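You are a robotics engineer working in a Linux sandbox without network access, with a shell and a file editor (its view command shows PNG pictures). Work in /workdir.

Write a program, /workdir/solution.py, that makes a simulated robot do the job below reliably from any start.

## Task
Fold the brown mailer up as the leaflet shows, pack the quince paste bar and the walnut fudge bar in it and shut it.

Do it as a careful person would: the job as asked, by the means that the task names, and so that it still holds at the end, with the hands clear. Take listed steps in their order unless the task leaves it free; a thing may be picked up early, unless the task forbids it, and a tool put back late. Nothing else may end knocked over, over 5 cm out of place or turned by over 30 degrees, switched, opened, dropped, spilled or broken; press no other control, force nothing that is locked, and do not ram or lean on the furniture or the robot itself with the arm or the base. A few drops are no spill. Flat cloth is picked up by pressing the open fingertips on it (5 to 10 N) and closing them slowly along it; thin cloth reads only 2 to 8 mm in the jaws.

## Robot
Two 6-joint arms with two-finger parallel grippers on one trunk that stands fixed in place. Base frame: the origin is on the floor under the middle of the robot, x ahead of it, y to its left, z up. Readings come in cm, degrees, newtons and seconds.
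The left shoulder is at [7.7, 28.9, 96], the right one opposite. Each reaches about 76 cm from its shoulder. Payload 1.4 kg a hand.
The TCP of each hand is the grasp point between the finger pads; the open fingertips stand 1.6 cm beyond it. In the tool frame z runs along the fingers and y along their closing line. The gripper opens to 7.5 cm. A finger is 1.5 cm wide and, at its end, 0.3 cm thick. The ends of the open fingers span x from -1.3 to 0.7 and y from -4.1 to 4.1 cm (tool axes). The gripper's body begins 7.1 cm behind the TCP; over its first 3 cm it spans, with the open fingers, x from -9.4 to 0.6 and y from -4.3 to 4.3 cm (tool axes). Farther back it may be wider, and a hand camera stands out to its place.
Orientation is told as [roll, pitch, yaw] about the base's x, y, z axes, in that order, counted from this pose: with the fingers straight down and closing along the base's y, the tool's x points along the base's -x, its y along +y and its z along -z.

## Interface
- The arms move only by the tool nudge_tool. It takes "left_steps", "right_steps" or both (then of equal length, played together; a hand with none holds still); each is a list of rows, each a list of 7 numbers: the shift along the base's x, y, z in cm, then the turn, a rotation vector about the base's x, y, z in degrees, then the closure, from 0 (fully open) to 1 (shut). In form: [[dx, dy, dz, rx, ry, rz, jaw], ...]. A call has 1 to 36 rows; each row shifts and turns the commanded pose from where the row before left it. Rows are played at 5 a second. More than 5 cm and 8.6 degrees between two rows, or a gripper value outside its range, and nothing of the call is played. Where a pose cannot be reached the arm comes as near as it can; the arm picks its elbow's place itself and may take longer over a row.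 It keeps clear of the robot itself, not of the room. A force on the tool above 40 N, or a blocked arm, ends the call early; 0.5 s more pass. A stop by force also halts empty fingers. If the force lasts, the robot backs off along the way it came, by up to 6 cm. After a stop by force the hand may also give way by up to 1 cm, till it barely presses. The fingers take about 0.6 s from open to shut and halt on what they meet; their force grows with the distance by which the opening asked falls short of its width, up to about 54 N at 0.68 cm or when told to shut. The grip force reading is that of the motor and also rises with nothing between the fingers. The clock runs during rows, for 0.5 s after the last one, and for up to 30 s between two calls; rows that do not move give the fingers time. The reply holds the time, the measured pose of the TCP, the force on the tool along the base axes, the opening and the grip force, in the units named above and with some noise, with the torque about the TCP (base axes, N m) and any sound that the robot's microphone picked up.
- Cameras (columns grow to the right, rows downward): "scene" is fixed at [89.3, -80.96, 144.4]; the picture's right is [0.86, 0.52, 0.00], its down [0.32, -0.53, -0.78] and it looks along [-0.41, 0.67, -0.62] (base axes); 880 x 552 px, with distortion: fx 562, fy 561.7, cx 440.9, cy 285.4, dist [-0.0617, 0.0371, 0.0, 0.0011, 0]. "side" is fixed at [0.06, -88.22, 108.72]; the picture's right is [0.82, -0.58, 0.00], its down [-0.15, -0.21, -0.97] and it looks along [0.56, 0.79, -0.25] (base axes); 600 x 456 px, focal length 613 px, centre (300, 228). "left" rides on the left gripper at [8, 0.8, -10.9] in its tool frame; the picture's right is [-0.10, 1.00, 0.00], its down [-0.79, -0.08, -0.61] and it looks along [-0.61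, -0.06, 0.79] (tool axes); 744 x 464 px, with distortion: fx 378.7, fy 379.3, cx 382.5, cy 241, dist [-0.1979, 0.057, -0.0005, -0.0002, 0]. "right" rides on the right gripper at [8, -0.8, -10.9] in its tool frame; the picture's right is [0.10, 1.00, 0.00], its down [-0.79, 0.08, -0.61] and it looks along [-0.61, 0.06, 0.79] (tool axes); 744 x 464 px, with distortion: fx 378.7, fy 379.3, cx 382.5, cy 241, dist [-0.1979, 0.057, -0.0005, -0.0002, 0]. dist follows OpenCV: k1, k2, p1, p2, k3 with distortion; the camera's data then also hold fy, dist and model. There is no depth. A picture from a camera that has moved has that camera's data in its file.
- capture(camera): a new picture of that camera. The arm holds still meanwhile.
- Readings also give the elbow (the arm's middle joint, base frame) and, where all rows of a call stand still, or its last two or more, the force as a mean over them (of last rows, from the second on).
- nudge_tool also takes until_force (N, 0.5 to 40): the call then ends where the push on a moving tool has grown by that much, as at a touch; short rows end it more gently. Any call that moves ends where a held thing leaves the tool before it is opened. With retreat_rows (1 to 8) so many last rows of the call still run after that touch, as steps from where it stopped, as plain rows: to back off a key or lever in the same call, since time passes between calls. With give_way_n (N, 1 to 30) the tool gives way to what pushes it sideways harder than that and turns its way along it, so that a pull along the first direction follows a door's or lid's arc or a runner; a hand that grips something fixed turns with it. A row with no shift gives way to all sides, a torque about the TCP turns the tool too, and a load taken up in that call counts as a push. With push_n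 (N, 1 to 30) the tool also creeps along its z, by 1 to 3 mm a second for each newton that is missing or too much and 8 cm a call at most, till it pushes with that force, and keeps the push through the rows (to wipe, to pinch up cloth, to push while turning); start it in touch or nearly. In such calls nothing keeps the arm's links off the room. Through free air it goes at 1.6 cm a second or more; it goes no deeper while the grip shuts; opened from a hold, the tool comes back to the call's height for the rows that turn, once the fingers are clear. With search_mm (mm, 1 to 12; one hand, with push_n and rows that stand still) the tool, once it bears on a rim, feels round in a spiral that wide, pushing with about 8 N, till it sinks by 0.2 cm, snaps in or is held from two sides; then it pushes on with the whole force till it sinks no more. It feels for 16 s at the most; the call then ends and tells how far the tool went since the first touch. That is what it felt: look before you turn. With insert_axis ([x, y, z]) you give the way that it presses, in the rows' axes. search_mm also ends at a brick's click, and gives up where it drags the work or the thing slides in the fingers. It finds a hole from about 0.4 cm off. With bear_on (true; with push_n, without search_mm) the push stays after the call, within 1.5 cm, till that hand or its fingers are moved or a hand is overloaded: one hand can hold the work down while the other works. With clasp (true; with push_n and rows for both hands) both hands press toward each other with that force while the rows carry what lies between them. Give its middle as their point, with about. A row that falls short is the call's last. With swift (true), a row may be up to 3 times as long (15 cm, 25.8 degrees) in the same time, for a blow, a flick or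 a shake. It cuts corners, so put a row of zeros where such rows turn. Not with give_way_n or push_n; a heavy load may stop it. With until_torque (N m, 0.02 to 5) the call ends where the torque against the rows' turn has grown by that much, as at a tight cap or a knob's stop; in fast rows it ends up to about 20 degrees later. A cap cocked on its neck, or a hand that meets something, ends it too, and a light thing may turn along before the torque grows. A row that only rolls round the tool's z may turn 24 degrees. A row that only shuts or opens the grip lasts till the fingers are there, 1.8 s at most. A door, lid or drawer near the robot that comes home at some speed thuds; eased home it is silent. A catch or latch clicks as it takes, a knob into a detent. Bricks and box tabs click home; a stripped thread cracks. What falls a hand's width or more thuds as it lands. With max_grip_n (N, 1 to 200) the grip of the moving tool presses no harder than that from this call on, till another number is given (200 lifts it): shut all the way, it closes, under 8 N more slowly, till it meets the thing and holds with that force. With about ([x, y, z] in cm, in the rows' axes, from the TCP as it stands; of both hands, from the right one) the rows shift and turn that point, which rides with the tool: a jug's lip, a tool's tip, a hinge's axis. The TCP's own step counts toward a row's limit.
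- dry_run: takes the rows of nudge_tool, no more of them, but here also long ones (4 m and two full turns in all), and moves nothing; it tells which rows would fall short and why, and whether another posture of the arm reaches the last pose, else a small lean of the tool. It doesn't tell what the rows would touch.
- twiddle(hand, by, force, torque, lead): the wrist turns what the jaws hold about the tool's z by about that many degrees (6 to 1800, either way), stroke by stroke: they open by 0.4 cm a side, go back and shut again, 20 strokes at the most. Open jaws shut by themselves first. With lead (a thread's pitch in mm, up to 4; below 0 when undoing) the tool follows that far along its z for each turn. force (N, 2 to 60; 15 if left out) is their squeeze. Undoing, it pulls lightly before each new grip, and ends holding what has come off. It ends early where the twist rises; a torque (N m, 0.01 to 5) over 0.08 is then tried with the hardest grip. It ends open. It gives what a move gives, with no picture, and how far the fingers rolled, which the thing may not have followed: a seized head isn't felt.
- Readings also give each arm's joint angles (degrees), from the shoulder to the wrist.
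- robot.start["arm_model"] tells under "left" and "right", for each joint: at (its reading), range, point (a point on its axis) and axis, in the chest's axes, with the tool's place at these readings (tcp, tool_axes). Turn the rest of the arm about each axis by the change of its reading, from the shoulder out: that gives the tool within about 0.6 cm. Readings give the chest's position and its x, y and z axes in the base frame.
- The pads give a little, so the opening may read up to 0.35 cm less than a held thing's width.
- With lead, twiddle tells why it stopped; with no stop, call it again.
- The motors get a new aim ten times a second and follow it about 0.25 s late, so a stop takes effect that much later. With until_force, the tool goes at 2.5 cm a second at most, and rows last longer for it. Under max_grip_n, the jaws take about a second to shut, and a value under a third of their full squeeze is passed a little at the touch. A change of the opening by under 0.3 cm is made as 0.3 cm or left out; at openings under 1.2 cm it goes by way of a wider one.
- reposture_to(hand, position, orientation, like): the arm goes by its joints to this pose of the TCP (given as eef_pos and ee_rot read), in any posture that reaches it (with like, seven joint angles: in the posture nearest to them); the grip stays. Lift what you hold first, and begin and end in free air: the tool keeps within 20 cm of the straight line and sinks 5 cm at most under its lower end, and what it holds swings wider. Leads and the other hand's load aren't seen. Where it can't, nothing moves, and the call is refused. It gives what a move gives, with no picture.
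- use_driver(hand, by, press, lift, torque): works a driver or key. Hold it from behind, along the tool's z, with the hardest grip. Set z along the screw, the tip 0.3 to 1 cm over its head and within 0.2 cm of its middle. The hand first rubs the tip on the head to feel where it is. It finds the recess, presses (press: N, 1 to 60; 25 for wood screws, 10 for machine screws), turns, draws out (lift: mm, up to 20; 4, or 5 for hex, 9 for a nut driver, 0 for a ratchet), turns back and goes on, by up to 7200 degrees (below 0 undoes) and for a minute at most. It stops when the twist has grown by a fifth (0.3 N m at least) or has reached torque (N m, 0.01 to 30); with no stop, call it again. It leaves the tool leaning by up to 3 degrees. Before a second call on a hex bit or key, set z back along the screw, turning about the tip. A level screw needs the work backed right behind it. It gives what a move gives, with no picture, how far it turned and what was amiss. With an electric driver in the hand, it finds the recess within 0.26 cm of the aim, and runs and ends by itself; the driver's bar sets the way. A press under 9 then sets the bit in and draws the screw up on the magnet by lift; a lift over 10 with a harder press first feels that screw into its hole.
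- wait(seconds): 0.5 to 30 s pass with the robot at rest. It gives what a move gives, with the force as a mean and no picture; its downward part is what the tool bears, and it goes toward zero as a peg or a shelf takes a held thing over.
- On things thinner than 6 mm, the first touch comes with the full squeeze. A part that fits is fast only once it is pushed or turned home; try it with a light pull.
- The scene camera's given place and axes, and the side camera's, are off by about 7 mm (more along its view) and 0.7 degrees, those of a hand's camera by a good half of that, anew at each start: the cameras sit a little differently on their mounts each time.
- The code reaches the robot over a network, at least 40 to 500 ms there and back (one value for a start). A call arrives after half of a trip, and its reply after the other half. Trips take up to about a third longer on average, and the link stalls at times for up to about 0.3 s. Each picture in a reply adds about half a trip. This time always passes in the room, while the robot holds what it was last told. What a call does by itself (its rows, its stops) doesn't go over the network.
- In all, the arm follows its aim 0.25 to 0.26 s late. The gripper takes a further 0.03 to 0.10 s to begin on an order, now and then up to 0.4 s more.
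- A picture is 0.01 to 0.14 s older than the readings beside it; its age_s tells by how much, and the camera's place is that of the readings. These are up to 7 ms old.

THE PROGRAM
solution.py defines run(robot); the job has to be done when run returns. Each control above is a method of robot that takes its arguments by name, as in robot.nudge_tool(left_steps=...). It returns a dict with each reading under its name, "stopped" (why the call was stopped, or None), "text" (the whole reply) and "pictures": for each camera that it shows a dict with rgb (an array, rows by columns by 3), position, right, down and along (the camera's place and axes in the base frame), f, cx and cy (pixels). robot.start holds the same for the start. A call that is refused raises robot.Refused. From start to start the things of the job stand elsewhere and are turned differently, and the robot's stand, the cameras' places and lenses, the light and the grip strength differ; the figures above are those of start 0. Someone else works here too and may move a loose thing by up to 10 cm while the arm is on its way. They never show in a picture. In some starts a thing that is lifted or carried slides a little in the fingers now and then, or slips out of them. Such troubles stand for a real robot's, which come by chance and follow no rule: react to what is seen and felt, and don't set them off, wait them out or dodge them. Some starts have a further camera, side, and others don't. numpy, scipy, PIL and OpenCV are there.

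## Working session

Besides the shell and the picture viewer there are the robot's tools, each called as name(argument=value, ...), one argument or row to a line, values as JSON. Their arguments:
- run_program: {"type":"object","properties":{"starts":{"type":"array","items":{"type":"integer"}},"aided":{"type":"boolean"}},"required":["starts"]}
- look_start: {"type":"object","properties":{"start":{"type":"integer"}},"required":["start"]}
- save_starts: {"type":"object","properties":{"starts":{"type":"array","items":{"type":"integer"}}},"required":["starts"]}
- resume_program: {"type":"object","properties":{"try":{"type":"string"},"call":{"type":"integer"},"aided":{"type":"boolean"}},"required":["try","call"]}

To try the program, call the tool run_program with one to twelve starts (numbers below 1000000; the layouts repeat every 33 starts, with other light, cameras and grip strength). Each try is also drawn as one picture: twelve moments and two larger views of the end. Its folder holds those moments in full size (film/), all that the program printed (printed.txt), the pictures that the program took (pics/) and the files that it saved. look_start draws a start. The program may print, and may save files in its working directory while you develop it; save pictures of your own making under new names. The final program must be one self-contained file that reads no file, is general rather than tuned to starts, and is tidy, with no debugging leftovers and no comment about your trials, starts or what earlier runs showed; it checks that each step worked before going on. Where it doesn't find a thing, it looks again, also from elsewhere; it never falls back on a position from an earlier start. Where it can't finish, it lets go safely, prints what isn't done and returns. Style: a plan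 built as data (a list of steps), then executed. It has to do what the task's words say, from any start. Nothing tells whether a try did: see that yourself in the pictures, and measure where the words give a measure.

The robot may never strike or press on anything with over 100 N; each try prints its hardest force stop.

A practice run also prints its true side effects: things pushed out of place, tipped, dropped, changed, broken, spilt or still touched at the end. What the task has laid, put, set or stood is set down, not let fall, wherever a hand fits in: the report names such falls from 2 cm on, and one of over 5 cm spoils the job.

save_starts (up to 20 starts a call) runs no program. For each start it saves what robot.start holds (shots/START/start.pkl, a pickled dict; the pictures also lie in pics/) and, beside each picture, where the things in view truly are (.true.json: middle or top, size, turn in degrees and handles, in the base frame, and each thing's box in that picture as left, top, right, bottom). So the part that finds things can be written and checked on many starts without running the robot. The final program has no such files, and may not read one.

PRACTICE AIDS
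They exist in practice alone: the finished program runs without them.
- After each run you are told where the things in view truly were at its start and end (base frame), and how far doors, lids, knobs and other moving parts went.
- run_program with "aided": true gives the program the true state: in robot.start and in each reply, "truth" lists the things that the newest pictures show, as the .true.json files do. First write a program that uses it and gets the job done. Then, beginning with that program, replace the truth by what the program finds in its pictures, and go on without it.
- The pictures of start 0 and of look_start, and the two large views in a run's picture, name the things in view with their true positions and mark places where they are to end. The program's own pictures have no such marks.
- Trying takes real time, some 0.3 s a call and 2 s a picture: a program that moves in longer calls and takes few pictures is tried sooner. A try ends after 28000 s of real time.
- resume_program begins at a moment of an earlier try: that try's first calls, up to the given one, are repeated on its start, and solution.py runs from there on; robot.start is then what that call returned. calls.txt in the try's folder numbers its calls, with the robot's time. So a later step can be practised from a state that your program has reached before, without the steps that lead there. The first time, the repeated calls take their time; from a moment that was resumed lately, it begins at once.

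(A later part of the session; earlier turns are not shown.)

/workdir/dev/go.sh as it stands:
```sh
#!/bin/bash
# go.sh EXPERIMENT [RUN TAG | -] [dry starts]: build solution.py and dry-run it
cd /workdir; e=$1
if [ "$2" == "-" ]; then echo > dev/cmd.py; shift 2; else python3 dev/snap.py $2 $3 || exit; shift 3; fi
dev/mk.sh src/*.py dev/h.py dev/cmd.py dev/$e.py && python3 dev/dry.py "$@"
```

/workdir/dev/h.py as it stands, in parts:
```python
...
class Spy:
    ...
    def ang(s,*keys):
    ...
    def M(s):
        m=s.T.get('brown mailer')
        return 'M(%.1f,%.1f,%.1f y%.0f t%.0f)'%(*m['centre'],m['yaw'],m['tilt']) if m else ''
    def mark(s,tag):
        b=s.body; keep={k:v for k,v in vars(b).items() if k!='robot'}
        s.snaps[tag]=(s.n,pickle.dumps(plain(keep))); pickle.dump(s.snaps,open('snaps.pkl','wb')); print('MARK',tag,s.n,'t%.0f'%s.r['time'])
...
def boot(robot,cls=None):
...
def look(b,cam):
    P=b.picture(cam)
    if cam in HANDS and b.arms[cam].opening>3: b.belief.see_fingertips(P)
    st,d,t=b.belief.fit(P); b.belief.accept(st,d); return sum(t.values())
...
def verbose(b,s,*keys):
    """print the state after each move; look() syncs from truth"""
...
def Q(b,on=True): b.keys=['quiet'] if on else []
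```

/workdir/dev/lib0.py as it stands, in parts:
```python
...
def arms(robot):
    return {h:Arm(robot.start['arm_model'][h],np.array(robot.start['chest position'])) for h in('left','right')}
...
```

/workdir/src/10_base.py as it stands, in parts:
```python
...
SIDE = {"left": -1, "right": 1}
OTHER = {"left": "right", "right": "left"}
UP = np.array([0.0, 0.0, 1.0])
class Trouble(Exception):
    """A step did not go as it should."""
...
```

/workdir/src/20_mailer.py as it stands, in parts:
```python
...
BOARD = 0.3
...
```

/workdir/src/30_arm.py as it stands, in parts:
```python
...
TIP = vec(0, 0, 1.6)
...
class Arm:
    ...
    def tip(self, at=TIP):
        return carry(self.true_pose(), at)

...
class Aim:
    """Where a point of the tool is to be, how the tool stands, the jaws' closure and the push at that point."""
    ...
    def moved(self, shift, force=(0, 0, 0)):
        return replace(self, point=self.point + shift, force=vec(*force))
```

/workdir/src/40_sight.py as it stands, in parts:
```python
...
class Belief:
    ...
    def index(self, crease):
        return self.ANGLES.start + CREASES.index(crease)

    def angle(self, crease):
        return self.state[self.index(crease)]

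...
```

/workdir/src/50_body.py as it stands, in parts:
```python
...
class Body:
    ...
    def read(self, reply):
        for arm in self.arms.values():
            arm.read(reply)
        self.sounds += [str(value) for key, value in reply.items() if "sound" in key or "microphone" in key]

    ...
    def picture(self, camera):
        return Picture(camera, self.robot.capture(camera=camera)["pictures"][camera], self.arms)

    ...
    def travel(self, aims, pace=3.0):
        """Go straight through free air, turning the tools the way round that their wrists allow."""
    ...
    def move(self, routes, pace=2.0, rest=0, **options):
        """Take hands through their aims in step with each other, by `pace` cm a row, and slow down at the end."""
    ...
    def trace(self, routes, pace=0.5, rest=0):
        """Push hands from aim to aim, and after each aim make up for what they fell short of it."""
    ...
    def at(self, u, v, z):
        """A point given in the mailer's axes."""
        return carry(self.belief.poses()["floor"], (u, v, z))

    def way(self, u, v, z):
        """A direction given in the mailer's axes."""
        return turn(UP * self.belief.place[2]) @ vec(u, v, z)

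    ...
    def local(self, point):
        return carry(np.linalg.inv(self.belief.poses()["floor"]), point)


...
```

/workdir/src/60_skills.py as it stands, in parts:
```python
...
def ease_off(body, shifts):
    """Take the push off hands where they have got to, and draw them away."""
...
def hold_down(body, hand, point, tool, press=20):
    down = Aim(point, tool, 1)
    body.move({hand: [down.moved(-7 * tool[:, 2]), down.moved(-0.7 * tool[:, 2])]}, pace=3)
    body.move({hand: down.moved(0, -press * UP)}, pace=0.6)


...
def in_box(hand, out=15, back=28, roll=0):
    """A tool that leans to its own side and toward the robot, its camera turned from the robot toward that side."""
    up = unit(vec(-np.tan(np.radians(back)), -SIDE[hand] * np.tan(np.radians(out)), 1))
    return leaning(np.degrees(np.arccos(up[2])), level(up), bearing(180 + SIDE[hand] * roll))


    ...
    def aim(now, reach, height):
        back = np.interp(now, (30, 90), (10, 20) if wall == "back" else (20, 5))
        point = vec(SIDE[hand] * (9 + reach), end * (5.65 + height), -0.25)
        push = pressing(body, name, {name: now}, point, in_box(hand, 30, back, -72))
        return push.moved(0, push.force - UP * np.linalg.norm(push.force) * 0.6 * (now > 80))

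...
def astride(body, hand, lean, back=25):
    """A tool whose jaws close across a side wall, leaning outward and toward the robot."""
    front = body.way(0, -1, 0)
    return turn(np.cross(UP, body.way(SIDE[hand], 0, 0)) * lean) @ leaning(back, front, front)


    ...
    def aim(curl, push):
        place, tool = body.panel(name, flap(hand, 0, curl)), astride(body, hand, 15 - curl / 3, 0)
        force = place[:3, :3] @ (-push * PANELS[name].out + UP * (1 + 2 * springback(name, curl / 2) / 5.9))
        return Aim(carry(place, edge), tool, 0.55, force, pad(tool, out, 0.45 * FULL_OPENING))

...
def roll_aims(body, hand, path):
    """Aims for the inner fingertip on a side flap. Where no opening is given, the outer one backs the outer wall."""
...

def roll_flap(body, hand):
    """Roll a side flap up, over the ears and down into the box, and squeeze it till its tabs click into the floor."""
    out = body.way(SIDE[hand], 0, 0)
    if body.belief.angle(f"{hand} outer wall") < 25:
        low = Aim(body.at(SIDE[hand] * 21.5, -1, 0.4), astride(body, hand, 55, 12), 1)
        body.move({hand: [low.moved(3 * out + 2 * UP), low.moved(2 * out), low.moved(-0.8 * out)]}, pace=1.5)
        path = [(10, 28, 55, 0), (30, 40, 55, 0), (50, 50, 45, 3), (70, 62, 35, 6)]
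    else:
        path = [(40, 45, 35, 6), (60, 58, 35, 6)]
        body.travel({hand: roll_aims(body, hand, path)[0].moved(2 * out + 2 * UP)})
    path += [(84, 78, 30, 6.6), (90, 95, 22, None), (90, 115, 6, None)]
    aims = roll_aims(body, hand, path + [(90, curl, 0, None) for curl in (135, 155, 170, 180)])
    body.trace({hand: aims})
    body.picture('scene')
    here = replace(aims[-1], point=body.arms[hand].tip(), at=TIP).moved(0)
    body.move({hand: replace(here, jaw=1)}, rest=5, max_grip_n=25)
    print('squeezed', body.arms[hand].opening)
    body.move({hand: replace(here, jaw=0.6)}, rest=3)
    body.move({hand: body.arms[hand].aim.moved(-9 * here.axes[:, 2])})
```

```bash
cd /workdir; ls runs | tail -5; cat runs/037*/printed.txt | tail -40; tail -12 runs/037*/calls.txt; ls runs/037*/ runs/037*/film runs/037*/pics; cat dev/snap.py dev/dry.py dev/off.py dev/show.py dev/mk.sh; nproc; free -g
```

```text
033_start22
034_start22
035_start22
036_start22
037_start22
look M(41.2,0.0,74.1 y-90 t0) bwall=91 fwall=86 Lbear=82 Lfear=86 lid=-9 Rbear=82 Rfear=87
MARK straight 181 t378
look M(41.3,0.1,74.1 y-89 t0) bwall=90 fwall=86 Lbear=82 Lfear=86 lid=-9 Rbear=82 Rfear=87 Rin=6
MARK pried 191 t398
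193 r(19.6 -1.0 3.8)e(0.0 -0.0 -0.2)F(2 1 -1) Rin=16 Rout=11 Rtop=9
194 r(16.6 -0.9 7.8)e(-0.1 0.1 -0.0)F(1 1 -1) bwall=88 Rout=36
195 r(12.7 -1.0 10.0)e(-0.1 -0.0 0.1)F(1 2 -1) bwall=86 Rbear=85 Rout=62
196 r(8.7 -1.2 9.6)e(0.2 -0.2 -0.4)F(2 1 -1) Rbear=90 Rfear=90 Rin=14 Rout=90
197 r(6.2 -1.1 8.0)e(0.7 -0.1 -0.3)F(3 -1 0) Rin=23 Rtop=51
198 r(4.3 -0.9 6.9)e(-0.1 0.1 0.3)F(4 -1 1) Rtop=71
199 r(4.5 -0.8 5.3)e(-0.2 0.2 0.4)F(3 -1 3) Rtop=90
  EXTRA 200 {'the right forearm leant on something, up to 8 N': ''} None
200 r(5.3 -0.6 5.0)e(-0.2 0.4 1.4)F(4 -1 5) Rtop=97
  EXTRA 201 {'the right forearm leant on something, up to 11 N': '', 'stopped in row 6 (right hand)': 'the held thing left the tool; the commanded pose is now the measured one'} stopped in row 6 (right hand): the held thing left the tool; the commanded pose is now the measured one
Traceback (most recent call last):
  File "solution.py", line 1106, in run
    roll_flap(b,hand); b.look(); s.mark('one')
    ~~~~~~~~~^^^^^^^^
  File "solution.py", line 984, in roll_flap
    body.trace({hand: aims})
    ~~~~~~~~~~^^^^^^^^^^^^^^
  File "solution.py", line 1080, in tr
    want[:]=[dict(zip(routes,x)) for x in zip(*routes.values())]; trace(routes,*a,**k)
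                                                                  ~~~~~^^^^^^^^^^^^^^^
  File "solution.py", line 632, in trace
    self.move({hand: aim.moved(leads[hand], aim.force) for hand, aim in zip(routes, aims)}, pace, rest)
    ~~~~~~~~~^^^^^^^^^^^^^^^^^^^^^^^^^^^^^^^^^^^^^^^^^^^^^^^^^^^^^^^^^^^^^^^^^^^^^^^^^^^^^^^^^^^^^^^^^^
  File "solution.py", line 1083, in mv
    move(routes,*a,**k); o=[]; W=want.pop(0) if want else None
    ~~~~^^^^^^^^^^^^^^^
  File "solution.py", line 602, in move
    self.play(arms, commands + commands[-1:] * rest, **options)
    ~~~~~~~~~^^^^^^^^^^^^^^^^^^^^^^^^^^^^^^^^^^^^^^^^^^^^^^^^^^
  File "solution.py", line 626, in play
    raise Trouble(f"the move was cut short ({fault})")
<run_path>.Trouble: the move was cut short (stopped in row 6 (right hand): the held thing left the tool; the commanded pose is now the measured one)
190 398.5 s nudge_tool
191 398.7 s capture
192 402.2 s nudge_tool
193 404.7 s nudge_tool
194 407.6 s nudge_tool
195 409.9 s nudge_tool
196 412.2 s nudge_tool
197 414.5 s nudge_tool
198 416.4 s nudge_tool
199 418.1 s nudge_tool
200 420.0 s nudge_tool
201 422.4 s nudge_tool
runs/037_start22/:
calls.txt
film
film.png
pics
printed.txt
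snaps.pkl
solution.py

runs/037_start22/film:
00_161s.png
01_180s.png
02_201s.png
03_226s.png
04_254s.png
05_282s.png
06_313s.png
07_349s.png
08_356s.png
09_378s.png
10_399s.png
11_422s.png

runs/037_start22/pics:
212_scene.json
212_scene.png
213_scene.json
213_scene.png
222_scene.json
222_scene.png
233_scene.json
233_scene.png
#!/usr/bin/env python3
"""snap.py RUN TAG -> dev/cmd.py with SNAP; prints the call to resume from"""
import sys,glob,pickle,base64,zlib
run=glob.glob(f'/workdir/runs/{int(sys.argv[1]):03d}_*')[0]
s=pickle.load(open(run+'/snaps.pkl','rb'))[sys.argv[2]]
open('/workdir/dev/cmd.py','w').write('\nSNAP=%r\n'%base64.b64encode(zlib.compress(pickle.dumps(s))).decode()); print(run.split('/')[-1],s[0])
#!/usr/bin/env python3
"""dry.py [start] : run solution.py on a kinematic fake (python errors, unreachable aims)"""
import sys,pickle,glob,json,os,io,contextlib,traceback
os.makedirs('/tmp/dry',exist_ok=True); os.chdir('/tmp/dry')
G={'__name__':'sol','DRY':True}; exec(compile(open('/workdir/solution.py').read(),'solution.py','exec'),G)
class Fake:
    def __init__(s,k):
        s.start=pickle.load(open(f'/workdir/shots/{k}/start.pkl','rb')); s.rows=0
        T={}
        for f in glob.glob(f'/workdir/shots/{k}/pics/*.true.json'):
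            d=json.load(open(f))
            for t in (d if isinstance(d,list) else d.get('things',d)): T[t['name']]=t
        s.start['truth']=list(T.values())
    def capture(s,camera): return {'pictures':s.start['pictures']}
    def __getattr__(s,n): return lambda **k:{'stopped':None}
def play(b,arms,commands,**o):
    F.rows+=len(commands)
    for a,(c,j) in zip(arms,commands[-1]):
        a.command=a.chain(c)[0]; a.asked=c; a.jaw=j; a.joints=a.goal; a.reading=a.chain(a.goal)[0]; a.opening=7.5*(1-j)
G['Body'].play=play; G['Body'].read=lambda b,r:None; G['sync']=lambda b,s:None
for k in (sys.argv[1:] or ['22']):
    F=Fake(int(k)); out=io.StringIO()
    try:
        with contextlib.redirect_stdout(out): G['run'](F)
        print(k,'dry ok',F.rows//5,'s', [l for l in out.getvalue().splitlines() if 'cannot' in l or 'TROUBLE' in l][:3])
    except Exception: print(k,'\n'.join(out.getvalue().splitlines()[-2:])); print(''.join(traceback.format_exc().splitlines(1)[-14:]))
import pickle,glob
exec(''.join(open(f).read() for f in sorted(glob.glob('/workdir/src/*.py'))))
np.set_printoptions(precision=2, suppress=True, linewidth=200)
class Fake:
    def __init__(s,k=22): s.start=pickle.load(open(f'/workdir/shots/{k}/start.pkl','rb'))
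#!/usr/bin/env python3
"""show.py RUN [glob] [cols] [scale] [first last] -> view/s.jpg"""
import sys,glob,cv2,numpy as np,os
run=glob.glob(f'/workdir/runs/{int(sys.argv[1]):03d}_*')[0]
pats=(sys.argv[2] if len(sys.argv)>2 else '*').split(',')
cols=int(sys.argv[3]) if len(sys.argv)>3 else 3
W=int(sys.argv[4]) if len(sys.argv)>4 else 600
fs=sorted({f for p in pats for f in glob.glob(f'{run}/pics/{p}.png')+glob.glob(f'{run}/{p}.png')+glob.glob(f'{run}/{p}.jpg') if 'film.png' not in f})
if len(sys.argv)>6:
    fs=[f for f in fs if int(sys.argv[5])<=int(os.path.basename(f).split('_')[0])<=int(sys.argv[6])]
else: fs=[f for f in fs if not os.path.basename(f).startswith('000')]
H=int(W*.627); ims=[]
for f in fs:
    im=cv2.imread(f); k=min(W/im.shape[1],H/im.shape[0]); im=cv2.resize(im,None,fx=k,fy=k,interpolation=cv2.INTER_AREA)[:H,:W]
    c=np.zeros((H,W,3),np.uint8); c[:im.shape[0],:im.shape[1]]=im
    cv2.putText(c,os.path.basename(f)[:-4],(5,18),0,.55,(0,255,0),2); ims.append(c)
while len(ims)%cols: ims.append(ims[0]*0)
cv2.imwrite('/workdir/view/s.jpg',np.vstack([np.hstack(ims[i:i+cols]) for i in range(0,len(ims),cols)]),[1,88]); print(len(fs))
#!/bin/bash
cd /workdir; cat "$@" > solution.py; python3 -m py_compile solution.py
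2
               total        used        free      shared  buff/cache   available
Mem:               3           0           3           0           0           3
Swap:              0           0           0
```

```bash
cd /workdir; python3 - <<'E'
import re
p='src/60_skills.py'; s=open(p).read()
a=s.index('def roll_flap')
s=s[:a]+'''def hold_floor(body, hand):
    tool = in_box(hand, 10, 24)
    body.travel({hand: Aim(body.at(SIDE[hand] * 4, -5, 13), tool, 1)})
    hold_down(body, hand, body.at(SIDE[hand] * 2, -0.3, BOARD), tool)


def leave_floor(body, hand):
    ease_off(body, {hand: -12 * in_box(hand, 10, 24)[:, 2]})
    body.move({hand: body.arms[hand].aim.moved(body.way(SIDE[hand] * 14, 0, 0))}, pace=3)


def roll_flap(body, hand):
    """Roll a side flap up, over the ears and down into the box, and squeeze it till its tabs click into the floor."""
    out = body.way(SIDE[hand], 0, 0)
    if body.belief.angle(f"{hand} outer wall") < 25:
        low = Aim(body.at(SIDE[hand] * 21.5, -1, 0.4), astride(body, hand, 55, 12), 1)
        body.move({hand: [low.moved(3 * out + 2 * UP), low.moved(2 * out), low.moved(-0.8 * out)]}, pace=1.5)
        path = [(10, 28, 55, 0), (30, 40, 55, 0), (50, 50, 45, 3), (70, 62, 35, 6)]
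    else:
        path = [(40, 45, 35, 6), (60, 58, 35, 6)]
        body.travel({hand: roll_aims(body, hand, path)[0].moved(2 * out + 2 * UP)})
    body.trace({hand: roll_aims(body, hand, path + [(84, 78, 30, 6.6), (90, 95, 22, None), (90, 110, 14, None)])})
    leave_floor(body, OTHER[hand])
    aims = roll_aims(body, hand, [(90, 120, 6, None)] + [(90, curl, 0, None) for curl in (135, 150, 162, 172, 180)])
    body.trace({hand: aims})
    body.picture('scene')
    here = replace(aims[-1], point=body.arms[hand].tip(), at=TIP).moved(0)
    body.move({hand: replace(here, jaw=1)}, rest=5, max_grip_n=25)
    print('squeezed', body.arms[hand].opening, body.sounds)
    body.move({hand: replace(here, jaw=0.6)}, rest=3)
    body.move({hand: body.arms[hand].aim.moved(-9 * here.axes[:, 2])})
'''
open(p,'w').write(s)
p='src/50_body.py'; s=open(p).read()
s=s.replace('''                raise Trouble(f"the move was cut short ({fault})")''','''                if "held thing left" in fault:
                    return
                raise Trouble(f"the move was cut short ({fault})")''')
open(p,'w').write(s)
E
cat > dev/e10.py <<'E'

def run(robot):
    s,b=boot(robot); verbose(b,s); b.look(); hand='right'
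    roll_flap(b,hand); b.look(); b.picture('right'); s.mark('one')
E
dev/go.sh e10 37 pried
```

```text
037_start22 191
22 dry ok 24 s []
```

resume_program(
  try="037_start22",
  call=191,
  aided=true,
)

```text
start 22: the program ran to its end; ended at 441 s after 23 calls; force stops 0; side effects: sweets box front is still touched; sweets box right side is still touched; sweets box right inner is still touched; picture: runs/038_start22/film.png
truly, at the start (base frame, cm): brown mailer middle [42.1, -17.7, 74.1], turned 6.0 degrees; quince paste bar middle [35.1, 20.1, 74.9], turned -131.0 degrees; brown mailer inside top [42.0, -17.3, 74.3], turned 6.0 degrees; walnut fudge bar middle [43.0, -50.0, 74.8], turned -104.0 degrees; brown mailer left lid wing middle [30.0, -1.5, 74.1], turned to 0.0 degrees (shut 90.0, open 0.0); brown mailer tuck flap middle [39.6, 7.6, 74.1], turned to -0.0 degrees (shut 90.0, open 0.0); brown mailer left back ear middle [29.8, -10.3, 74.1], turned to 0.0 degrees (shut 90.0, open 0.0); brown mailer lid middle [40.4, -0.5, 74.1], turned to -0.0 degrees (shut 90.0, open 0.0); brown mailer back wall middle [41.2, -9.0, 74.1], turned to -0.0 degrees (shut 90.0, open 0.0); brown mailer left outer wall middle [29.7, -18.9, 74.1], turned to -0.0 degrees (shut 90.0, open 0.0); brown mailer left wall top middle [26.4, -19.2, 74.1], turned to -0.0 degrees (shut 90.0, open 0.0); brown mailer left inner wall middle [23.1, -19.6, 74.1], turned to -0.0 degrees (shut 90.0, open 0.0); brown mailer right lid wing middle [50.8, 0.5, 74.1], turned to 0.0 degrees (shut 90.0, open 0.0); brown mailer right back ear middle [52.7, -8.1, 74.1], turned to 0.0 degrees (shut 90.0, open 0.0); brown mailer left front ear middle [31.5, -27.3,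 74.1], turned to -0.0 degrees (shut 90.0, open 0.0); brown mailer front wall middle [42.9, -26.3, 74.1], turned to 0.0 degrees (shut 90.0, open 0.0)
truly, at the end (base frame, cm): brown mailer middle [36.5, -0.9, 79.9], turned -91.0 degrees; quince paste bar middle [33.9, 42.3, 74.9], turned -144.0 degrees; brown mailer inside top [36.9, -0.9, 79.9], turned -91.0 degrees; walnut fudge bar middle [43.0, -50.0, 74.8], turned -104.0 degrees; brown mailer right front ear middle [34.8, -8.9, 85.8], turned to 89.3 degrees (shut 90.0, open 0.0); brown mailer right inner wall middle [38.0, -7.5, 84.4], turned to 68.2 degrees (shut 90.0, open 0.0); brown mailer right outer wall middle [37.8, -9.6, 84.4], turned to 88.3 degrees (shut 90.0, open 0.0); brown mailer right wall top middle [39.1, -8.8, 87.0], turned to 84.9 degrees (shut 90.0, open 0.0); brown mailer right back ear middle [40.8, -9.5, 82.9], turned to 89.3 degrees (shut 90.0, open 0.0); brown mailer front wall middle [32.6, 0.2, 85.1], turned to 85.8 degrees (shut 90.0, open 0.0); brown mailer left front ear middle [34.9, 9.0, 82.4], turned to 85.2 degrees (shut 90.0, open 0.0); brown mailer left inner wall middle [36.9, 18.0, 76.7], turned to 0.5 degrees (shut 90.0, open 0.0); brown mailer left wall top middle [36.8, 14.7, 77.2], turned to 0.7 degrees (shut 90.0, open 0.0); brown mailer left outer wall middle [36.7, 11.3, 77.7], turned to 2.2 degrees (shut 90.0, open 0.0); brown mailer back wall middle [43.1, -0.9, 80.1], turned to 85.8 degrees (shut 90.0, open 0.0); brown mailer right lid wing middle [48.1, -9.9, 88.9], turned to 0.6 degrees (shut 90.0, open 0.0)
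truly, parts that move: brown mailer left lid wing turns from 90 (shut) to 0 (open) degrees: 0 at the start, -0.1 to 0 on the way, -0.1 at the end; brown mailer tuck flap turns from 90 (shut) to 0 (open) degrees: -0 at the start, -0 to -0 on the way, -0 at the end; brown mailer left back ear turns from 90 (shut) to 0 (open) degrees: 0 at the start, 0 to 82.2 on the way, 82.1 at the end; brown mailer lid turns from 90 (shut) to 0 (open) degrees: -0 at the start, -8.6 to -0 on the way, -8.6 at the end; brown mailer back wall turns from 90 (shut) to 0 (open) degrees: -0 at the start, -0 to 92.4 on the way, 85.8 at the end; brown mailer left outer wall turns from 90 (shut) to 0 (open) degrees: -0 at the start, -0 to 2.2 on the way, 2.2 at the end; brown mailer left wall top turns from 90 (shut) to 0 (open) degrees: -0 at the start, -0 to 0.7 on the way, 0.7 at the end; brown mailer left inner wall turns from 90 (shut) to 0 (open) degrees: -0 at the start, -0 to 0.5 on the way, 0.5 at the end
look M(41.3,0.1,74.1 y-89 t0) bwall=90 fwall=86 Lbear=82 Lfear=86 lid=-9 Rbear=82 Rfear=87 Rin=6
193  bwall=90 fwall=86 Lbear=82 Lfear=86 lid=-9 Rbear=82 Rfear=87 Rin=7 M(41.3,0.1,74.1 y-89 t0)
194 r(19.6 -1.0 3.8)e(0.0 -0.0 -0.2)F(1 0 -2) Rin=16 Rout=11 Rtop=9
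195 r(16.6 -1.0 7.7)e(-0.1 0.0 -0.1)F(2 1 -1) bwall=88 Rout=36 Rtop=11
196 r(12.9 -1.1 10.0)e(0.0 -0.1 0.2)F(2 2 -2) bwall=86 Rbear=85 Rout=62 Rtop=9
197 r(8.6 -1.2 9.6)e(0.2 -0.2 -0.4)F(1 1 -1) Rbear=90 Rfear=90 Rin=14 Rout=90
198 r(6.2 -1.0 8.1)e(0.7 -0.0 -0.2)F(2 -1 2) Rin=22 Rtop=49
199 r(4.3 -0.8 6.9)e(-0.1 0.2 0.4)F(3 -2 3) Rtop=71
200 r(4.4 -0.8 5.6)e(-0.2 0.2 0.2)F(2 -2 3) Rtop=86
201  Rin=20 M(41.2,0.7,74.1 y-89 t0)
202  Rtop=88
203 r(3.8 -1.0 4.8)e(-1.1 0.0 0.3)F(1 -1 2) Rtop=97 M(41.2,1.2,74.1 y-89 t0)
204 r(4.3 -0.7 4.0)e(-1.1 0.3 0.5)F(1 -2 3) Rin=33
205 r(5.8 -0.6 2.9)e(-0.5 0.4 0.2)F(-1 -0 2) Rin=51 Rtop=99 M(41.2,0.7,74.1 y-89 t0)
206 r(6.8 -0.7 2.5)e(-0.3 0.3 0.2)F(-2 -0 4) Rin=62
207 r(7.2 -0.7 2.4)e(-0.6 0.3 0.5)F(-2 -1 6) Rin=66 Rtop=96
208 r(7.7 -0.5 2.4)e(-0.8 0.5 0.6)F(-2 -0 5) Rin=68 Rtop=94 M(41.2,0.4,74.1 y-89 t0)
210  Rin=84 Rtop=83 M(41.6,1.1,74.3 y-88 t1)
squeezed 1.86 []
211  Rin=70 Rout=88 Rtop=85 M(41.6,0.5,74.1 y-88 t0)
212  Lout=2 Rin=68 M(36.5,-0.9,79.9 y-91 t28)
look M(36.5,-0.9,79.9 y-91 t28) bwall=86 fwall=86 Lbear=82? Lfear=85 Lout=2 lid=-9? Rbear=89 Rfear=89 Rin=68 Rout=88 Rtop=85
MARK one 214 t440
```

```bash
cd /workdir; ls runs/038*/pics; python3 - <<'E'
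import cv2,glob,numpy as np
fs=sorted(glob.glob('/workdir/runs/038*/pics/*.png'))
print(fs)
ims=[]
for f in fs[-3:]:
    im=cv2.imread(f)
    if 'scene' in f: im=cv2.resize(im[130:380,250:650],None,fx=2,fy=2,interpolation=cv2.INTER_CUBIC)
    c=np.zeros((500,800,3),np.uint8); c[:im.shape[0],:im.shape[1]]=im[:500,:800]; ims.append(c)
cv2.imwrite('view/s.jpg',np.vstack([np.hstack(ims[:2]),np.hstack([ims[2],ims[2]*0])]))
E
```

```text
235_scene.json
235_scene.png
236_scene.json
236_scene.png
254_scene.json
254_scene.png
258_scene.json
258_scene.png
259_right.json
259_right.png
['/workdir/runs/038_start22/pics/235_scene.png', '/workdir/runs/038_start22/pics/236_scene.png', '/workdir/runs/038_start22/pics/254_scene.png', '/workdir/runs/038_start22/pics/258_scene.png', '/workdir/runs/038_start22/pics/259_right.png']
```

View /workdir/view/s.jpg

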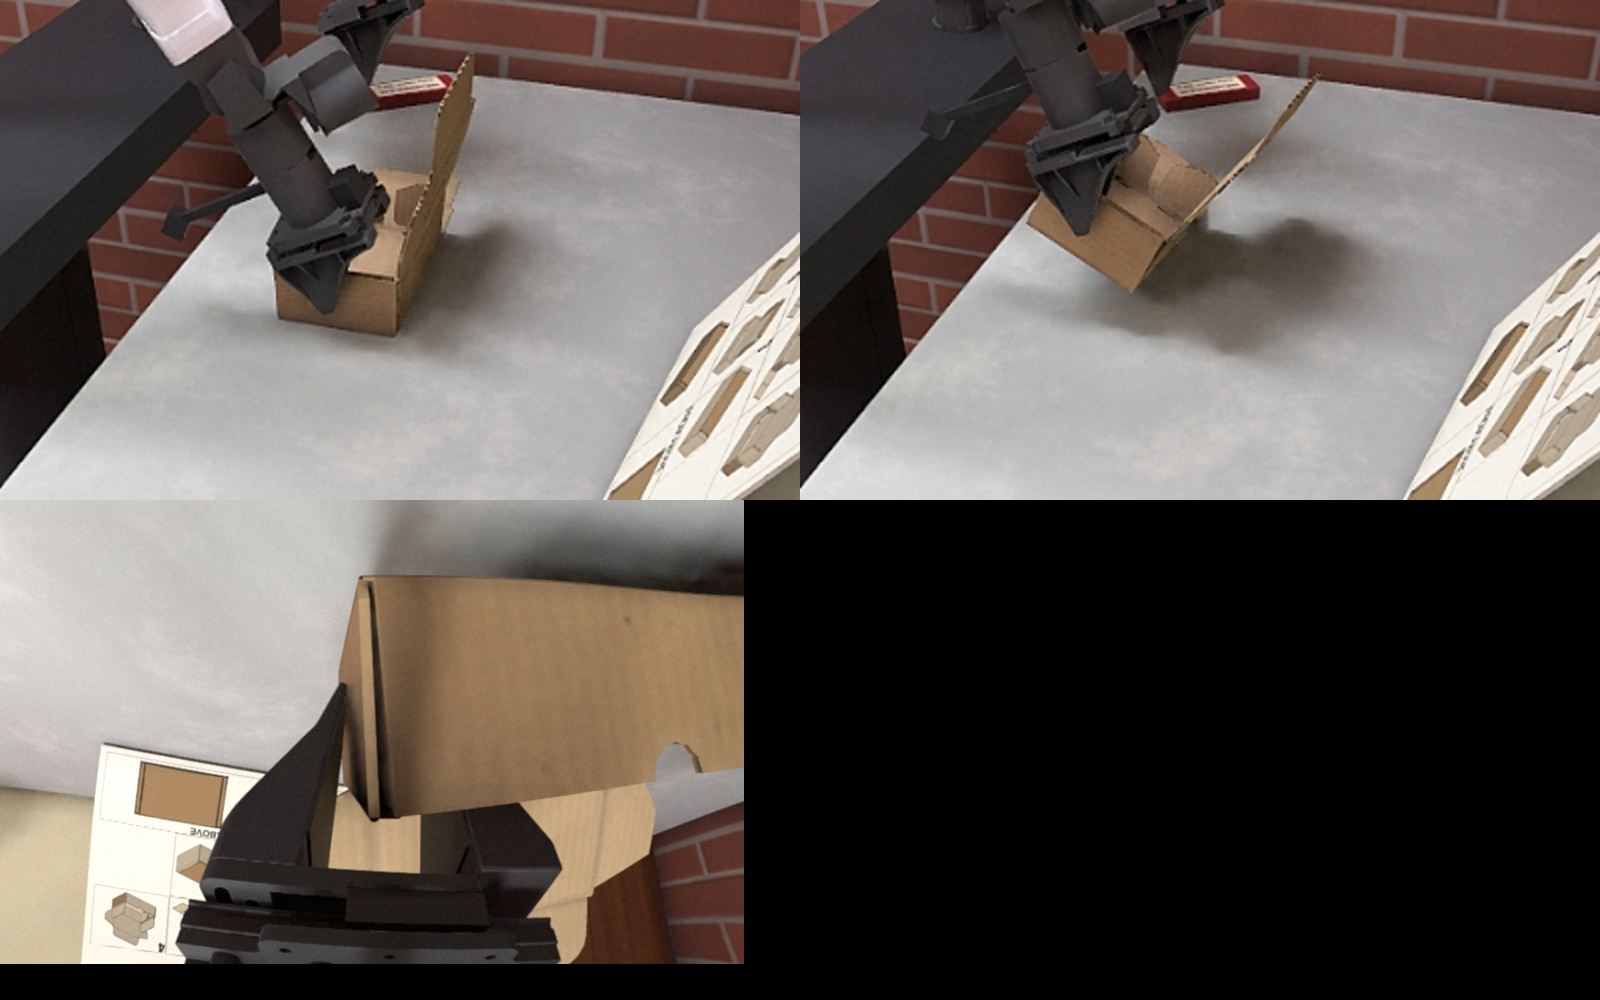

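```bash
cd /workdir; cat > dev/e10.py <<'E'

def run(robot):
    s,b=boot(robot); verbose(b,s); b.look(); hand='right'; Q(b)
    out = b.way(SIDE[hand], 0, 0)
    low = Aim(b.at(SIDE[hand] * 21.5, -1, 0.4), astride(b, hand, 55, 12), 1)
    b.move({hand: [low.moved(3 * out + 2 * UP), low.moved(2 * out), low.moved(-0.8 * out)]}, pace=1.5)
    path = [(10, 28, 55, 0), (30, 40, 55, 0), (50, 50, 45, 3), (70, 62, 35, 6)]
    b.trace({hand: roll_aims(b, hand, path + [(84, 78, 30, 6.6), (90, 95, 22, None), (90, 110, 14, None)])})
    leave_floor(b, OTHER[hand])
    aims = roll_aims(b, hand, [(90, 120, 6, None)] + [(90, curl, 0, None) for curl in (135, 150, 162)])
    b.trace({hand: aims}); s.mark('down'); Q(b,0)
    A=b.arms[hand]
    def st(t): print(t,'w',A.opening,s.r['right_grasp_force'],b.local(A.tip()).round(1),s.ang('Rin','Rtop','Rout','wall'),s.M(),b.sounds)
    for z,fs in((2.2,(8,15,25)),(1.2,(8,15,25,35,50))):
        here=Aim(b.at(8.3,-1,z),aims[-1].axes,.58)
        b.move({hand:here},rest=3); st('open')
        for f in fs:
            b.move({hand: replace(here.moved(b.way(.3,0,0)), jaw=1)}, rest=6, max_grip_n=f); st(f)
    b.move({hand: replace(here, jaw=.1)}, rest=3); st('end'); b.picture('right'); b.picture('scene')
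E
dev/go.sh e10 37 pried
```

```text
037_start22 191
22 dry ok 36 s []
```

resume_program(
  try="037_start22",
  call=191,
  aided=true,
)

```text
start 22: the program ran to its end; ended at 455 s after 28 calls; force stops 0; side effects: none; picture: runs/039_start22/film.png
truly, at the start (base frame, cm): brown mailer middle [42.1, -17.7, 74.1], turned 6.0 degrees; quince paste bar middle [35.1, 20.1, 74.9], turned -131.0 degrees; brown mailer inside top [42.0, -17.3, 74.3], turned 6.0 degrees; walnut fudge bar middle [43.0, -50.0, 74.8], turned -104.0 degrees; brown mailer left lid wing middle [30.0, -1.5, 74.1], turned to 0.0 degrees (shut 90.0, open 0.0); brown mailer tuck flap middle [39.6, 7.6, 74.1], turned to -0.0 degrees (shut 90.0, open 0.0); brown mailer left back ear middle [29.8, -10.3, 74.1], turned to 0.0 degrees (shut 90.0, open 0.0); brown mailer lid middle [40.4, -0.5, 74.1], turned to -0.0 degrees (shut 90.0, open 0.0); brown mailer back wall middle [41.2, -9.0, 74.1], turned to -0.0 degrees (shut 90.0, open 0.0); brown mailer left outer wall middle [29.7, -18.9, 74.1], turned to -0.0 degrees (shut 90.0, open 0.0); brown mailer left wall top middle [26.4, -19.2, 74.1], turned to -0.0 degrees (shut 90.0, open 0.0); brown mailer left inner wall middle [23.1, -19.6, 74.1], turned to -0.0 degrees (shut 90.0, open 0.0); brown mailer right lid wing middle [50.8, 0.5, 74.1], turned to 0.0 degrees (shut 90.0, open 0.0); brown mailer right back ear middle [52.7, -8.1, 74.1], turned to 0.0 degrees (shut 90.0, open 0.0); brown mailer left front ear middle [31.5, -27.3, 74.1], turned to -0.0 degrees (shut 90.0, open 0.0); brown mailer front wall middle [42.9, -26.3, 74.1], turned to 0.0 degrees (shut 90.0, open 0.0)
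truly, at the end (base frame, cm): brown mailer middle [41.3, 0.7, 74.1], turned -89.0 degrees; quince paste bar middle [33.9, 42.3, 74.9], turned -144.0 degrees; walnut fudge bar middle [43.0, -50.0, 74.8], turned -104.0 degrees; brown mailer right outer wall middle [41.4, -8.7, 77.2], turned to 89.8 degrees (shut 90.0, open 0.0); brown mailer right inner wall middle [41.4, -8.0, 77.5], turned to 109.2 degrees (shut 90.0, open 0.0); brown mailer right front ear middle [38.1, -8.4, 77.2], turned to 89.5 degrees (shut 90.0, open 0.0); brown mailer right wall top middle [41.4, -8.3, 80.4], turned to 69.4 degrees (shut 90.0, open 0.0); brown mailer right back ear middle [44.8, -8.3, 77.2], turned to 89.5 degrees (shut 90.0, open 0.0); brown mailer front wall middle [35.4, 0.6, 77.2], turned to 85.9 degrees (shut 90.0, open 0.0); brown mailer back wall middle [47.1, 0.8, 77.2], turned to 85.9 degrees (shut 90.0, open 0.0); brown mailer right lid wing middle [48.7, -9.6, 85.7], turned to 0.5 degrees (shut 90.0, open 0.0); brown mailer left front ear middle [37.7, 9.8, 77.2], turned to 85.1 degrees (shut 90.0, open 0.0); brown mailer left inner wall middle [40.9, 19.8, 74.2], turned to -0.0 degrees (shut 90.0, open 0.0); brown mailer left wall top middle [41.0, 16.5, 74.2], turned to -0.0 degrees (shut 90.0, open 0.0); brown mailer left outer wall middle [41.0, 13.1, 74.2], turned to 0.0 degrees (shut 90.0, open 0.0); brown mailer left lid wing middle [48.4, 11.3, 85.7], turned to -0.1 degrees (shut 90.0, open 0.0)
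truly, parts that move: brown mailer left lid wing turns from 90 (shut) to 0 (open) degrees: 0 at the start, -0.1 to 0 on the way, -0.1 at the end; brown mailer tuck flap turns from 90 (shut) to 0 (open) degrees: -0 at the start, -0 to -0 on the way, -0 at the end; brown mailer left back ear turns from 90 (shut) to 0 (open) degrees: 0 at the start, 0 to 82.2 on the way, 82.2 at the end; brown mailer lid turns from 90 (shut) to 0 (open) degrees: -0 at the start, -8.6 to -0 on the way, -8.6 at the end; brown mailer back wall turns from 90 (shut) to 0 (open) degrees: -0 at the start, -0 to 89.8 on the way, 85.9 at the end; brown mailer left outer wall turns from 90 (shut) to 0 (open) degrees: -0 at the start, -0 to -0 on the way, 0 at the end; brown mailer left wall top turns from 90 (shut) to 0 (open) degrees: -0 at the start, -0 to -0 on the way, -0 at the end; brown mailer left inner wall turns from 90 (shut) to 0 (open) degrees: -0 at the start, -0 to -0 on the way, -0 at the end
look M(41.3,0.1,74.1 y-89 t0) bwall=90 fwall=86 Lbear=82 Lfear=86 lid=-9 Rbear=82 Rfear=87 Rin=6
MARK down 206 t430
207  Rin=57 M(41.1,0.0,74.1 y-89 t0)
open w 3.13 1.3 [ 8.1 -0.8  2.2] bwall=86 fwall=86 Rin=57 Rout=89 Rtop=98 M(41.1,0.0,74.1 y-89 t0) []
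208  Rin=66 Rtop=95
8 w 2.44 7.1 [ 8.4 -0.7  2.2] bwall=86 fwall=86 Rin=66 Rout=89 Rtop=95 M(41.1,0.2,74.1 y-89 t0) []
209  Rin=70 Rtop=92
15 w 2.35 11.4 [ 8.4 -0.7  2.2] bwall=86 fwall=86 Rin=70 Rout=89 Rtop=92 M(41.1,0.2,74.1 y-89 t0) []
210  Rin=110 Rtop=70 M(41.2,0.7,74.2 y-89 t0)
25 w 0.9 16.9 [ 8.4 -0.7  2.3] bwall=86 fwall=86 Rin=110 Rout=90 Rtop=70 M(41.2,0.7,74.2 y-89 t0) []
open w 3.16 0.1 [ 8.4 -1.   1.1] bwall=86 fwall=86 Rin=109 Rout=90 Rtop=70 M(41.2,0.7,74.1 y-89 t0) []
8 w 1.04 6.0 [ 8.6 -0.8  0.9] bwall=86 fwall=86 Rin=109 Rout=90 Rtop=69 M(41.2,0.7,74.2 y-89 t0) []
15 w 0.87 22.0 [ 8.6 -0.8  0.9] bwall=86 fwall=86 Rin=110 Rout=90 Rtop=70 M(41.3,0.7,74.2 y-89 t0) []
25 w 0.87 21.5 [ 8.6 -0.8  0.9] bwall=86 fwall=86 Rin=110 Rout=90 Rtop=70 M(41.3,0.7,74.2 y-89 t0) []
35 w 0.87 35.7 [ 8.6 -0.8  0.9] bwall=86 fwall=86 Rin=110 Rout=90 Rtop=70 M(41.3,0.7,74.2 y-89 t0) []
50 w 0.87 35.4 [ 8.6 -0.8  0.9] bwall=86 fwall=86 Rin=110 Rout=90 Rtop=70 M(41.3,0.7,74.2 y-89 t0) []
end w 6.79 0.0 [ 8.2 -0.7  1.1] bwall=86 fwall=86 Rin=109 Rout=90 Rtop=69 M(41.3,0.7,74.1 y-89 t0) []
```

```bash
cd /workdir; cat > dev/two.py <<'E'
#!/usr/bin/env python3
"""two.py RUN N [x0 y0 x1 y1]: last N pictures, scene cropped, into view/s.jpg"""
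import cv2,glob,numpy as np,sys
fs=sorted(glob.glob(f'/workdir/runs/{int(sys.argv[1]):03d}_*/pics/*.png'))
sel=sys.argv[2]
fs=fs[-int(sel):] if sel.isdigit() else [f for f in fs if any(f.split('/')[-1].startswith(k) for k in sel.split(',') if k)]
x0,y0,x1,y1=map(int,sys.argv[3:7]) if len(sys.argv)>6 else (250,110,622,342)
ims=[]
for f in fs:
    im=cv2.imread(f)
    if 'scene' in f: im=im[y0:y1,x0:x1]
    im=cv2.resize(im,(744,464),interpolation=cv2.INTER_CUBIC); cv2.putText(im,f.split('/')[-1][:-4],(5,18),0,.55,(0,255,0),2); ims.append(im)
if len(ims)%2: ims.append(ims[0]*0)
cv2.imwrite('/workdir/view/s.jpg',np.vstack([np.hstack(ims[i:i+2]) for i in range(0,len(ims),2)]),[1,88])
E
chmod +x dev/two.py; dev/two.py 39 2
```

```text
(no output)
```

View /workdir/view/s.jpg

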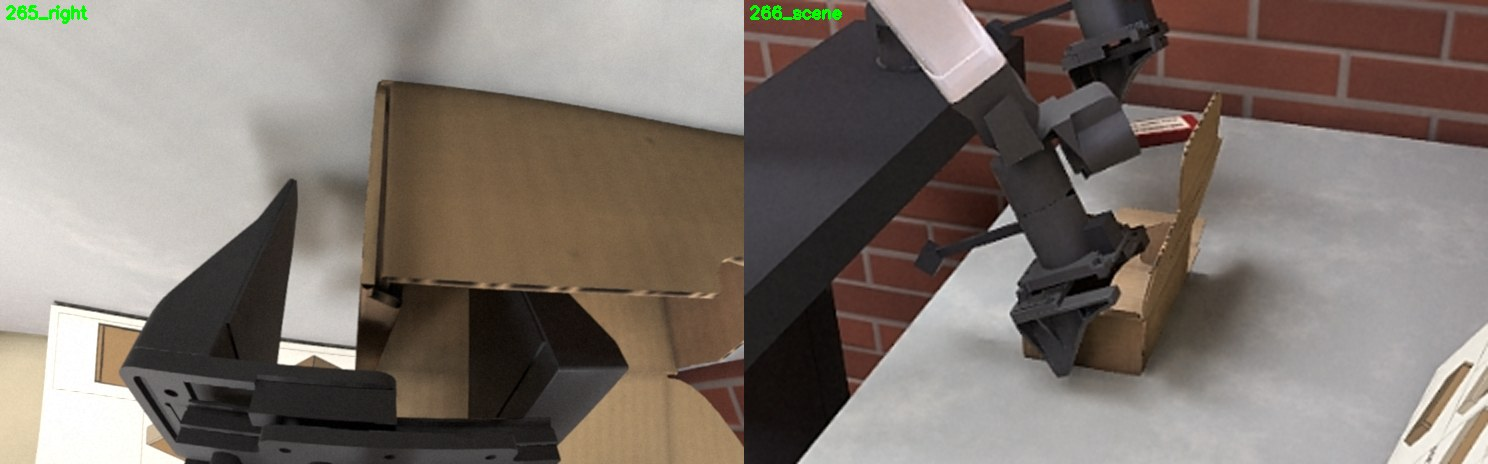

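```bash
cd /workdir; cat > dev/e10.py <<'E'

def run(robot):
    s,b=boot(robot); verbose(b,s); hand='right'; Q(b)
    A=b.arms[hand]
    def st(t): print(t,'w',A.opening,s.r['right_grasp_force'],b.local(A.tip()).round(1),s.ang('Rin','Rtop','Rout','wall'),s.M(),b.sounds)
    here=Aim(b.at(8.3,-1,1.8),A.aim.axes,.58)
    b.move({hand:here},rest=3); st('open')
    b.move({hand: replace(here.moved(b.way(.3,0,0)), jaw=1)}, rest=8, max_grip_n=30); st(30); print(s.r.get('text'))
    b.move({hand: replace(here, jaw=.6)}, rest=3); st('open')
    b.move({hand: A.aim.moved(-9*here.axes[:,2])}); b.look(); s.mark('up')
    top=Aim(b.at(8.9,-0.5,6.6),astride(b,hand,0,15),1)
    b.move({hand:[top.moved(2*UP),top.moved(.5*UP)]},rest=2); st('over')
    for f in (3,6,12,20,30):
        b.move({hand:top.moved(0,-f*UP)},rest=4); st(f)
    print(s.r.get('text'))
    b.move({hand:top.moved(5*UP)},rest=2); st('end'); b.picture('scene')
E
dev/go.sh e10 39 down
```

```text
039_start22 206
22 dry ok 16 s []
```

resume_program(
  try="039_start22",
  call=206,
  aided=true,
)

```text
start 22: the program ran to its end; ended at 455 s after 13 calls; force stops 0; side effects: none; picture: runs/040_start22/film.png
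truly, at the start (base frame, cm): brown mailer middle [42.1, -17.7, 74.1], turned 6.0 degrees; quince paste bar middle [35.1, 20.1, 74.9], turned -131.0 degrees; brown mailer inside top [42.0, -17.3, 74.3], turned 6.0 degrees; walnut fudge bar middle [43.0, -50.0, 74.8], turned -104.0 degrees; brown mailer left lid wing middle [30.0, -1.5, 74.1], turned to 0.0 degrees (shut 90.0, open 0.0); brown mailer tuck flap middle [39.6, 7.6, 74.1], turned to -0.0 degrees (shut 90.0, open 0.0); brown mailer left back ear middle [29.8, -10.3, 74.1], turned to 0.0 degrees (shut 90.0, open 0.0); brown mailer lid middle [40.4, -0.5, 74.1], turned to -0.0 degrees (shut 90.0, open 0.0); brown mailer back wall middle [41.2, -9.0, 74.1], turned to -0.0 degrees (shut 90.0, open 0.0); brown mailer left outer wall middle [29.7, -18.9, 74.1], turned to -0.0 degrees (shut 90.0, open 0.0); brown mailer left wall top middle [26.4, -19.2, 74.1], turned to -0.0 degrees (shut 90.0, open 0.0); brown mailer left inner wall middle [23.1, -19.6, 74.1], turned to -0.0 degrees (shut 90.0, open 0.0); brown mailer right lid wing middle [50.8, 0.5, 74.1], turned to 0.0 degrees (shut 90.0, open 0.0); brown mailer right back ear middle [52.7, -8.1, 74.1], turned to 0.0 degrees (shut 90.0, open 0.0); brown mailer left front ear middle [31.5, -27.3, 74.1], turned to -0.0 degrees (shut 90.0, open 0.0); brown mailer front wall middle [42.9, -26.3, 74.1], turned to 0.0 degrees (shut 90.0, open 0.0)
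truly, at the end (base frame, cm): brown mailer middle [40.3, -0.1, 74.1], turned -91.0 degrees; quince paste bar middle [33.9, 42.3, 74.9], turned -144.0 degrees; brown mailer inside top [40.7, -0.1, 74.3], turned -91.0 degrees; walnut fudge bar middle [43.0, -50.0, 74.8], turned -104.0 degrees; brown mailer right wall top middle [40.1, -9.1, 80.4], turned to 69.8 degrees (shut 90.0, open 0.0); brown mailer right lid wing middle [47.4, -10.7, 85.7], turned to 0.5 degrees (shut 90.0, open 0.0); brown mailer right inner wall middle [40.1, -8.7, 77.5], turned to 108.3 degrees (shut 90.0, open 0.0); brown mailer right outer wall middle [40.1, -9.4, 77.2], turned to 89.8 degrees (shut 90.0, open 0.0); brown mailer right back ear middle [43.5, -9.2, 77.2], turned to 89.5 degrees (shut 90.0, open 0.0); brown mailer right front ear middle [36.7, -9.0, 77.2], turned to 89.5 degrees (shut 90.0, open 0.0); brown mailer lid middle [47.6, -0.3, 85.6], turned to -8.6 degrees (shut 90.0, open 0.0); brown mailer left front ear middle [37.1, 9.2, 77.2], turned to 85.2 degrees (shut 90.0, open 0.0); brown mailer tuck flap middle [48.9, -0.3, 93.6], turned to 10.4 degrees (shut 90.0, open 0.0); brown mailer back wall middle [46.1, -0.2, 77.2], turned to 85.8 degrees (shut 90.0, open 0.0); brown mailer front wall middle [34.4, 0.0, 77.2], turned to 85.9 degrees (shut 90.0, open 0.0); brown mailer left inner wall middle [40.7, 19.0, 74.2], turned to -0.0 degrees (shut 90.0, open 0.0)
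truly, parts that move: brown mailer left lid wing turns from 90 (shut) to 0 (open) degrees: 0 at the start, -0.1 to 0 on the way, -0.1 at the end; brown mailer tuck flap turns from 90 (shut) to 0 (open) degrees: -0 at the start, -0 to 10.4 on the way, 10.4 at the end; brown mailer left back ear turns from 90 (shut) to 0 (open) degrees: 0 at the start, 0 to 82.2 on the way, 81.8 at the end; brown mailer lid turns from 90 (shut) to 0 (open) degrees: -0 at the start, -8.6 to -0 on the way, -8.6 at the end; brown mailer back wall turns from 90 (shut) to 0 (open) degrees: -0 at the start, -0 to 89.8 on the way, 85.8 at the end; brown mailer left outer wall turns from 90 (shut) to 0 (open) degrees: -0 at the start, -0 to -0 on the way, 0 at the end; brown mailer left wall top turns from 90 (shut) to 0 (open) degrees: -0 at the start, -0 to -0 on the way, -0 at the end; brown mailer left inner wall turns from 90 (shut) to 0 (open) degrees: -0 at the start, -0 to -0 on the way, -0 at the end
rot: [-12.2, -24.7, 2.6]
left_ft_force: [0.6, -0.6, 0.5]
left_mean force: [1.12, -0.61, -0.19]
left_ft_torque: [0.0, -0.04, 0.05]
left_width: 0.0
left_grasp_force: 39.1
left_joint angles: [19.0, -0.3, 0.0, 132.1, 20.9, 87.4, 19.5]
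left_elbow: [7.67, 29.41, 122.42]
right_eef_pos: [40.22, -7.76, 77.48]
right_ee_rot: [0.8, -26.4, 0.9]
right_ft_force: [1.5, 1.1, 2.4]
right_mean force: [1.33, 1.27, 2.85]
right_ft_torque: [-0.1, 0.2, -0.01]
right_width: 0.87
right_grasp_force: 31.1
right_joint angles: [35.5, 32.9, 0.0, 113.4, 11.0, 103.9, 31.5]
right_elbow: [19.3, -20.49, 118.2]
right joints allow a turn about the tool's z of: [80.0, -150.0]
chest position: [-0.01, -0.01, 95.99]
chest axes: [[1.0, 0.0, 0.0], [0.0, 1.0, 0.0], [0.0, 0.0, 1.0]]
open w 3.02 0.1 [ 8.3 -0.9  1.7] bwall=86 fwall=86 Rin=109 Rout=90 Rtop=70 M(41.3,0.9,74.1 y-89 t0) []
look M(41.3,0.9,74.1 y-89 t0) bwall=86? fwall=86 Lbear=82 Lfear=85 lid=-9? Rbear=90 Rfear=90 Rin=109 Rout=90 Rtop=70
MARK up 211 t439
over w 0.0 5.5 [ 8.9 -0.3  7.1] bwall=86 fwall=86 Rin=109 Rout=90 Rtop=70 M(41.3,0.9,74.1 y-89 t0) []
3 w 0.0 5.7 [ 8.8 -0.3  7. ] bwall=86 fwall=86 Rin=109 Rout=90 Rtop=70 M(41.3,0.9,74.1 y-89 t0) []
6 w 0.0 5.0 [ 8.8 -0.3  7.1] bwall=86 fwall=86 Rin=109 Rout=90 Rtop=70 M(41.3,0.9,74.1 y-89 t0) []
12 w 0.0 5.3 [ 8.8 -0.3  7.1] bwall=86 fwall=86 Rin=108 Rout=90 Rtop=70 M(41.3,0.9,74.1 y-89 t0) []
20 w 0.0 5.2 [ 8.8 -0.4  7. ] bwall=86 fwall=86 Rin=108 Rout=90 Rtop=70 M(41.3,0.9,74.1 y-89 t0) []
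30 w 0.0 6.4 [ 8.8 -0.6  6.6] bwall=86 fwall=86 Rin=108 Rout=90 Rtop=70 M(41.3,0.9,74.1 y-89 t0) []
time: 452.0
left_eef_pos: [34.92, 17.7, 87.35]
left_ee_rot: [-12.2, -24.7, 2.6]
left_ft_force: [1.0, -0.7, -0.4]
left_mean force: [0.8, -0.65, -0.13]
left_ft_torque: [0.0, 0.03, 0.03]
left_width: 0.0
left_grasp_force: 39.2
left_joint angles: [19.0, -0.4, 0.0, 132.2, 20.9, 87.4, 19.5]
left_elbow: [7.67, 29.41, 122.42]
right_eef_pos: [39.94, -7.83, 81.42]
right_ee_rot: [0.0, -13.7, 1.5]
right_ft_force: [-0.1, 0.4, 32.1]
right_mean force: [-0.19, -0.27, 30.91]
right_ft_torque: [-0.03, 0.0, -0.02]
right_width: 0.0
right_grasp_force: 6.4
right_joint angles: [32.9, 34.8, 0.0, 96.9, 36.6, 97.1, 30.7]
right_elbow: [20.3, -20.68, 117.71]
right joints allow a turn about the tool's z of: [90.0, -150.0]
chest position: [-0.05, 0.0, 95.99]
chest axes: [[1.0, 0.0, 0.0004], [0.0, 1.0, -0.0001], [-0.0004, 0.0001, 1.0]]
end w 0.0 5.1 [ 9.  -0.3 11.3] bwall=86 fwall=86 Rin=108 Rout=90 Rtop=70 M(40.3,-0.1,74.1 y-91 t0) []
```

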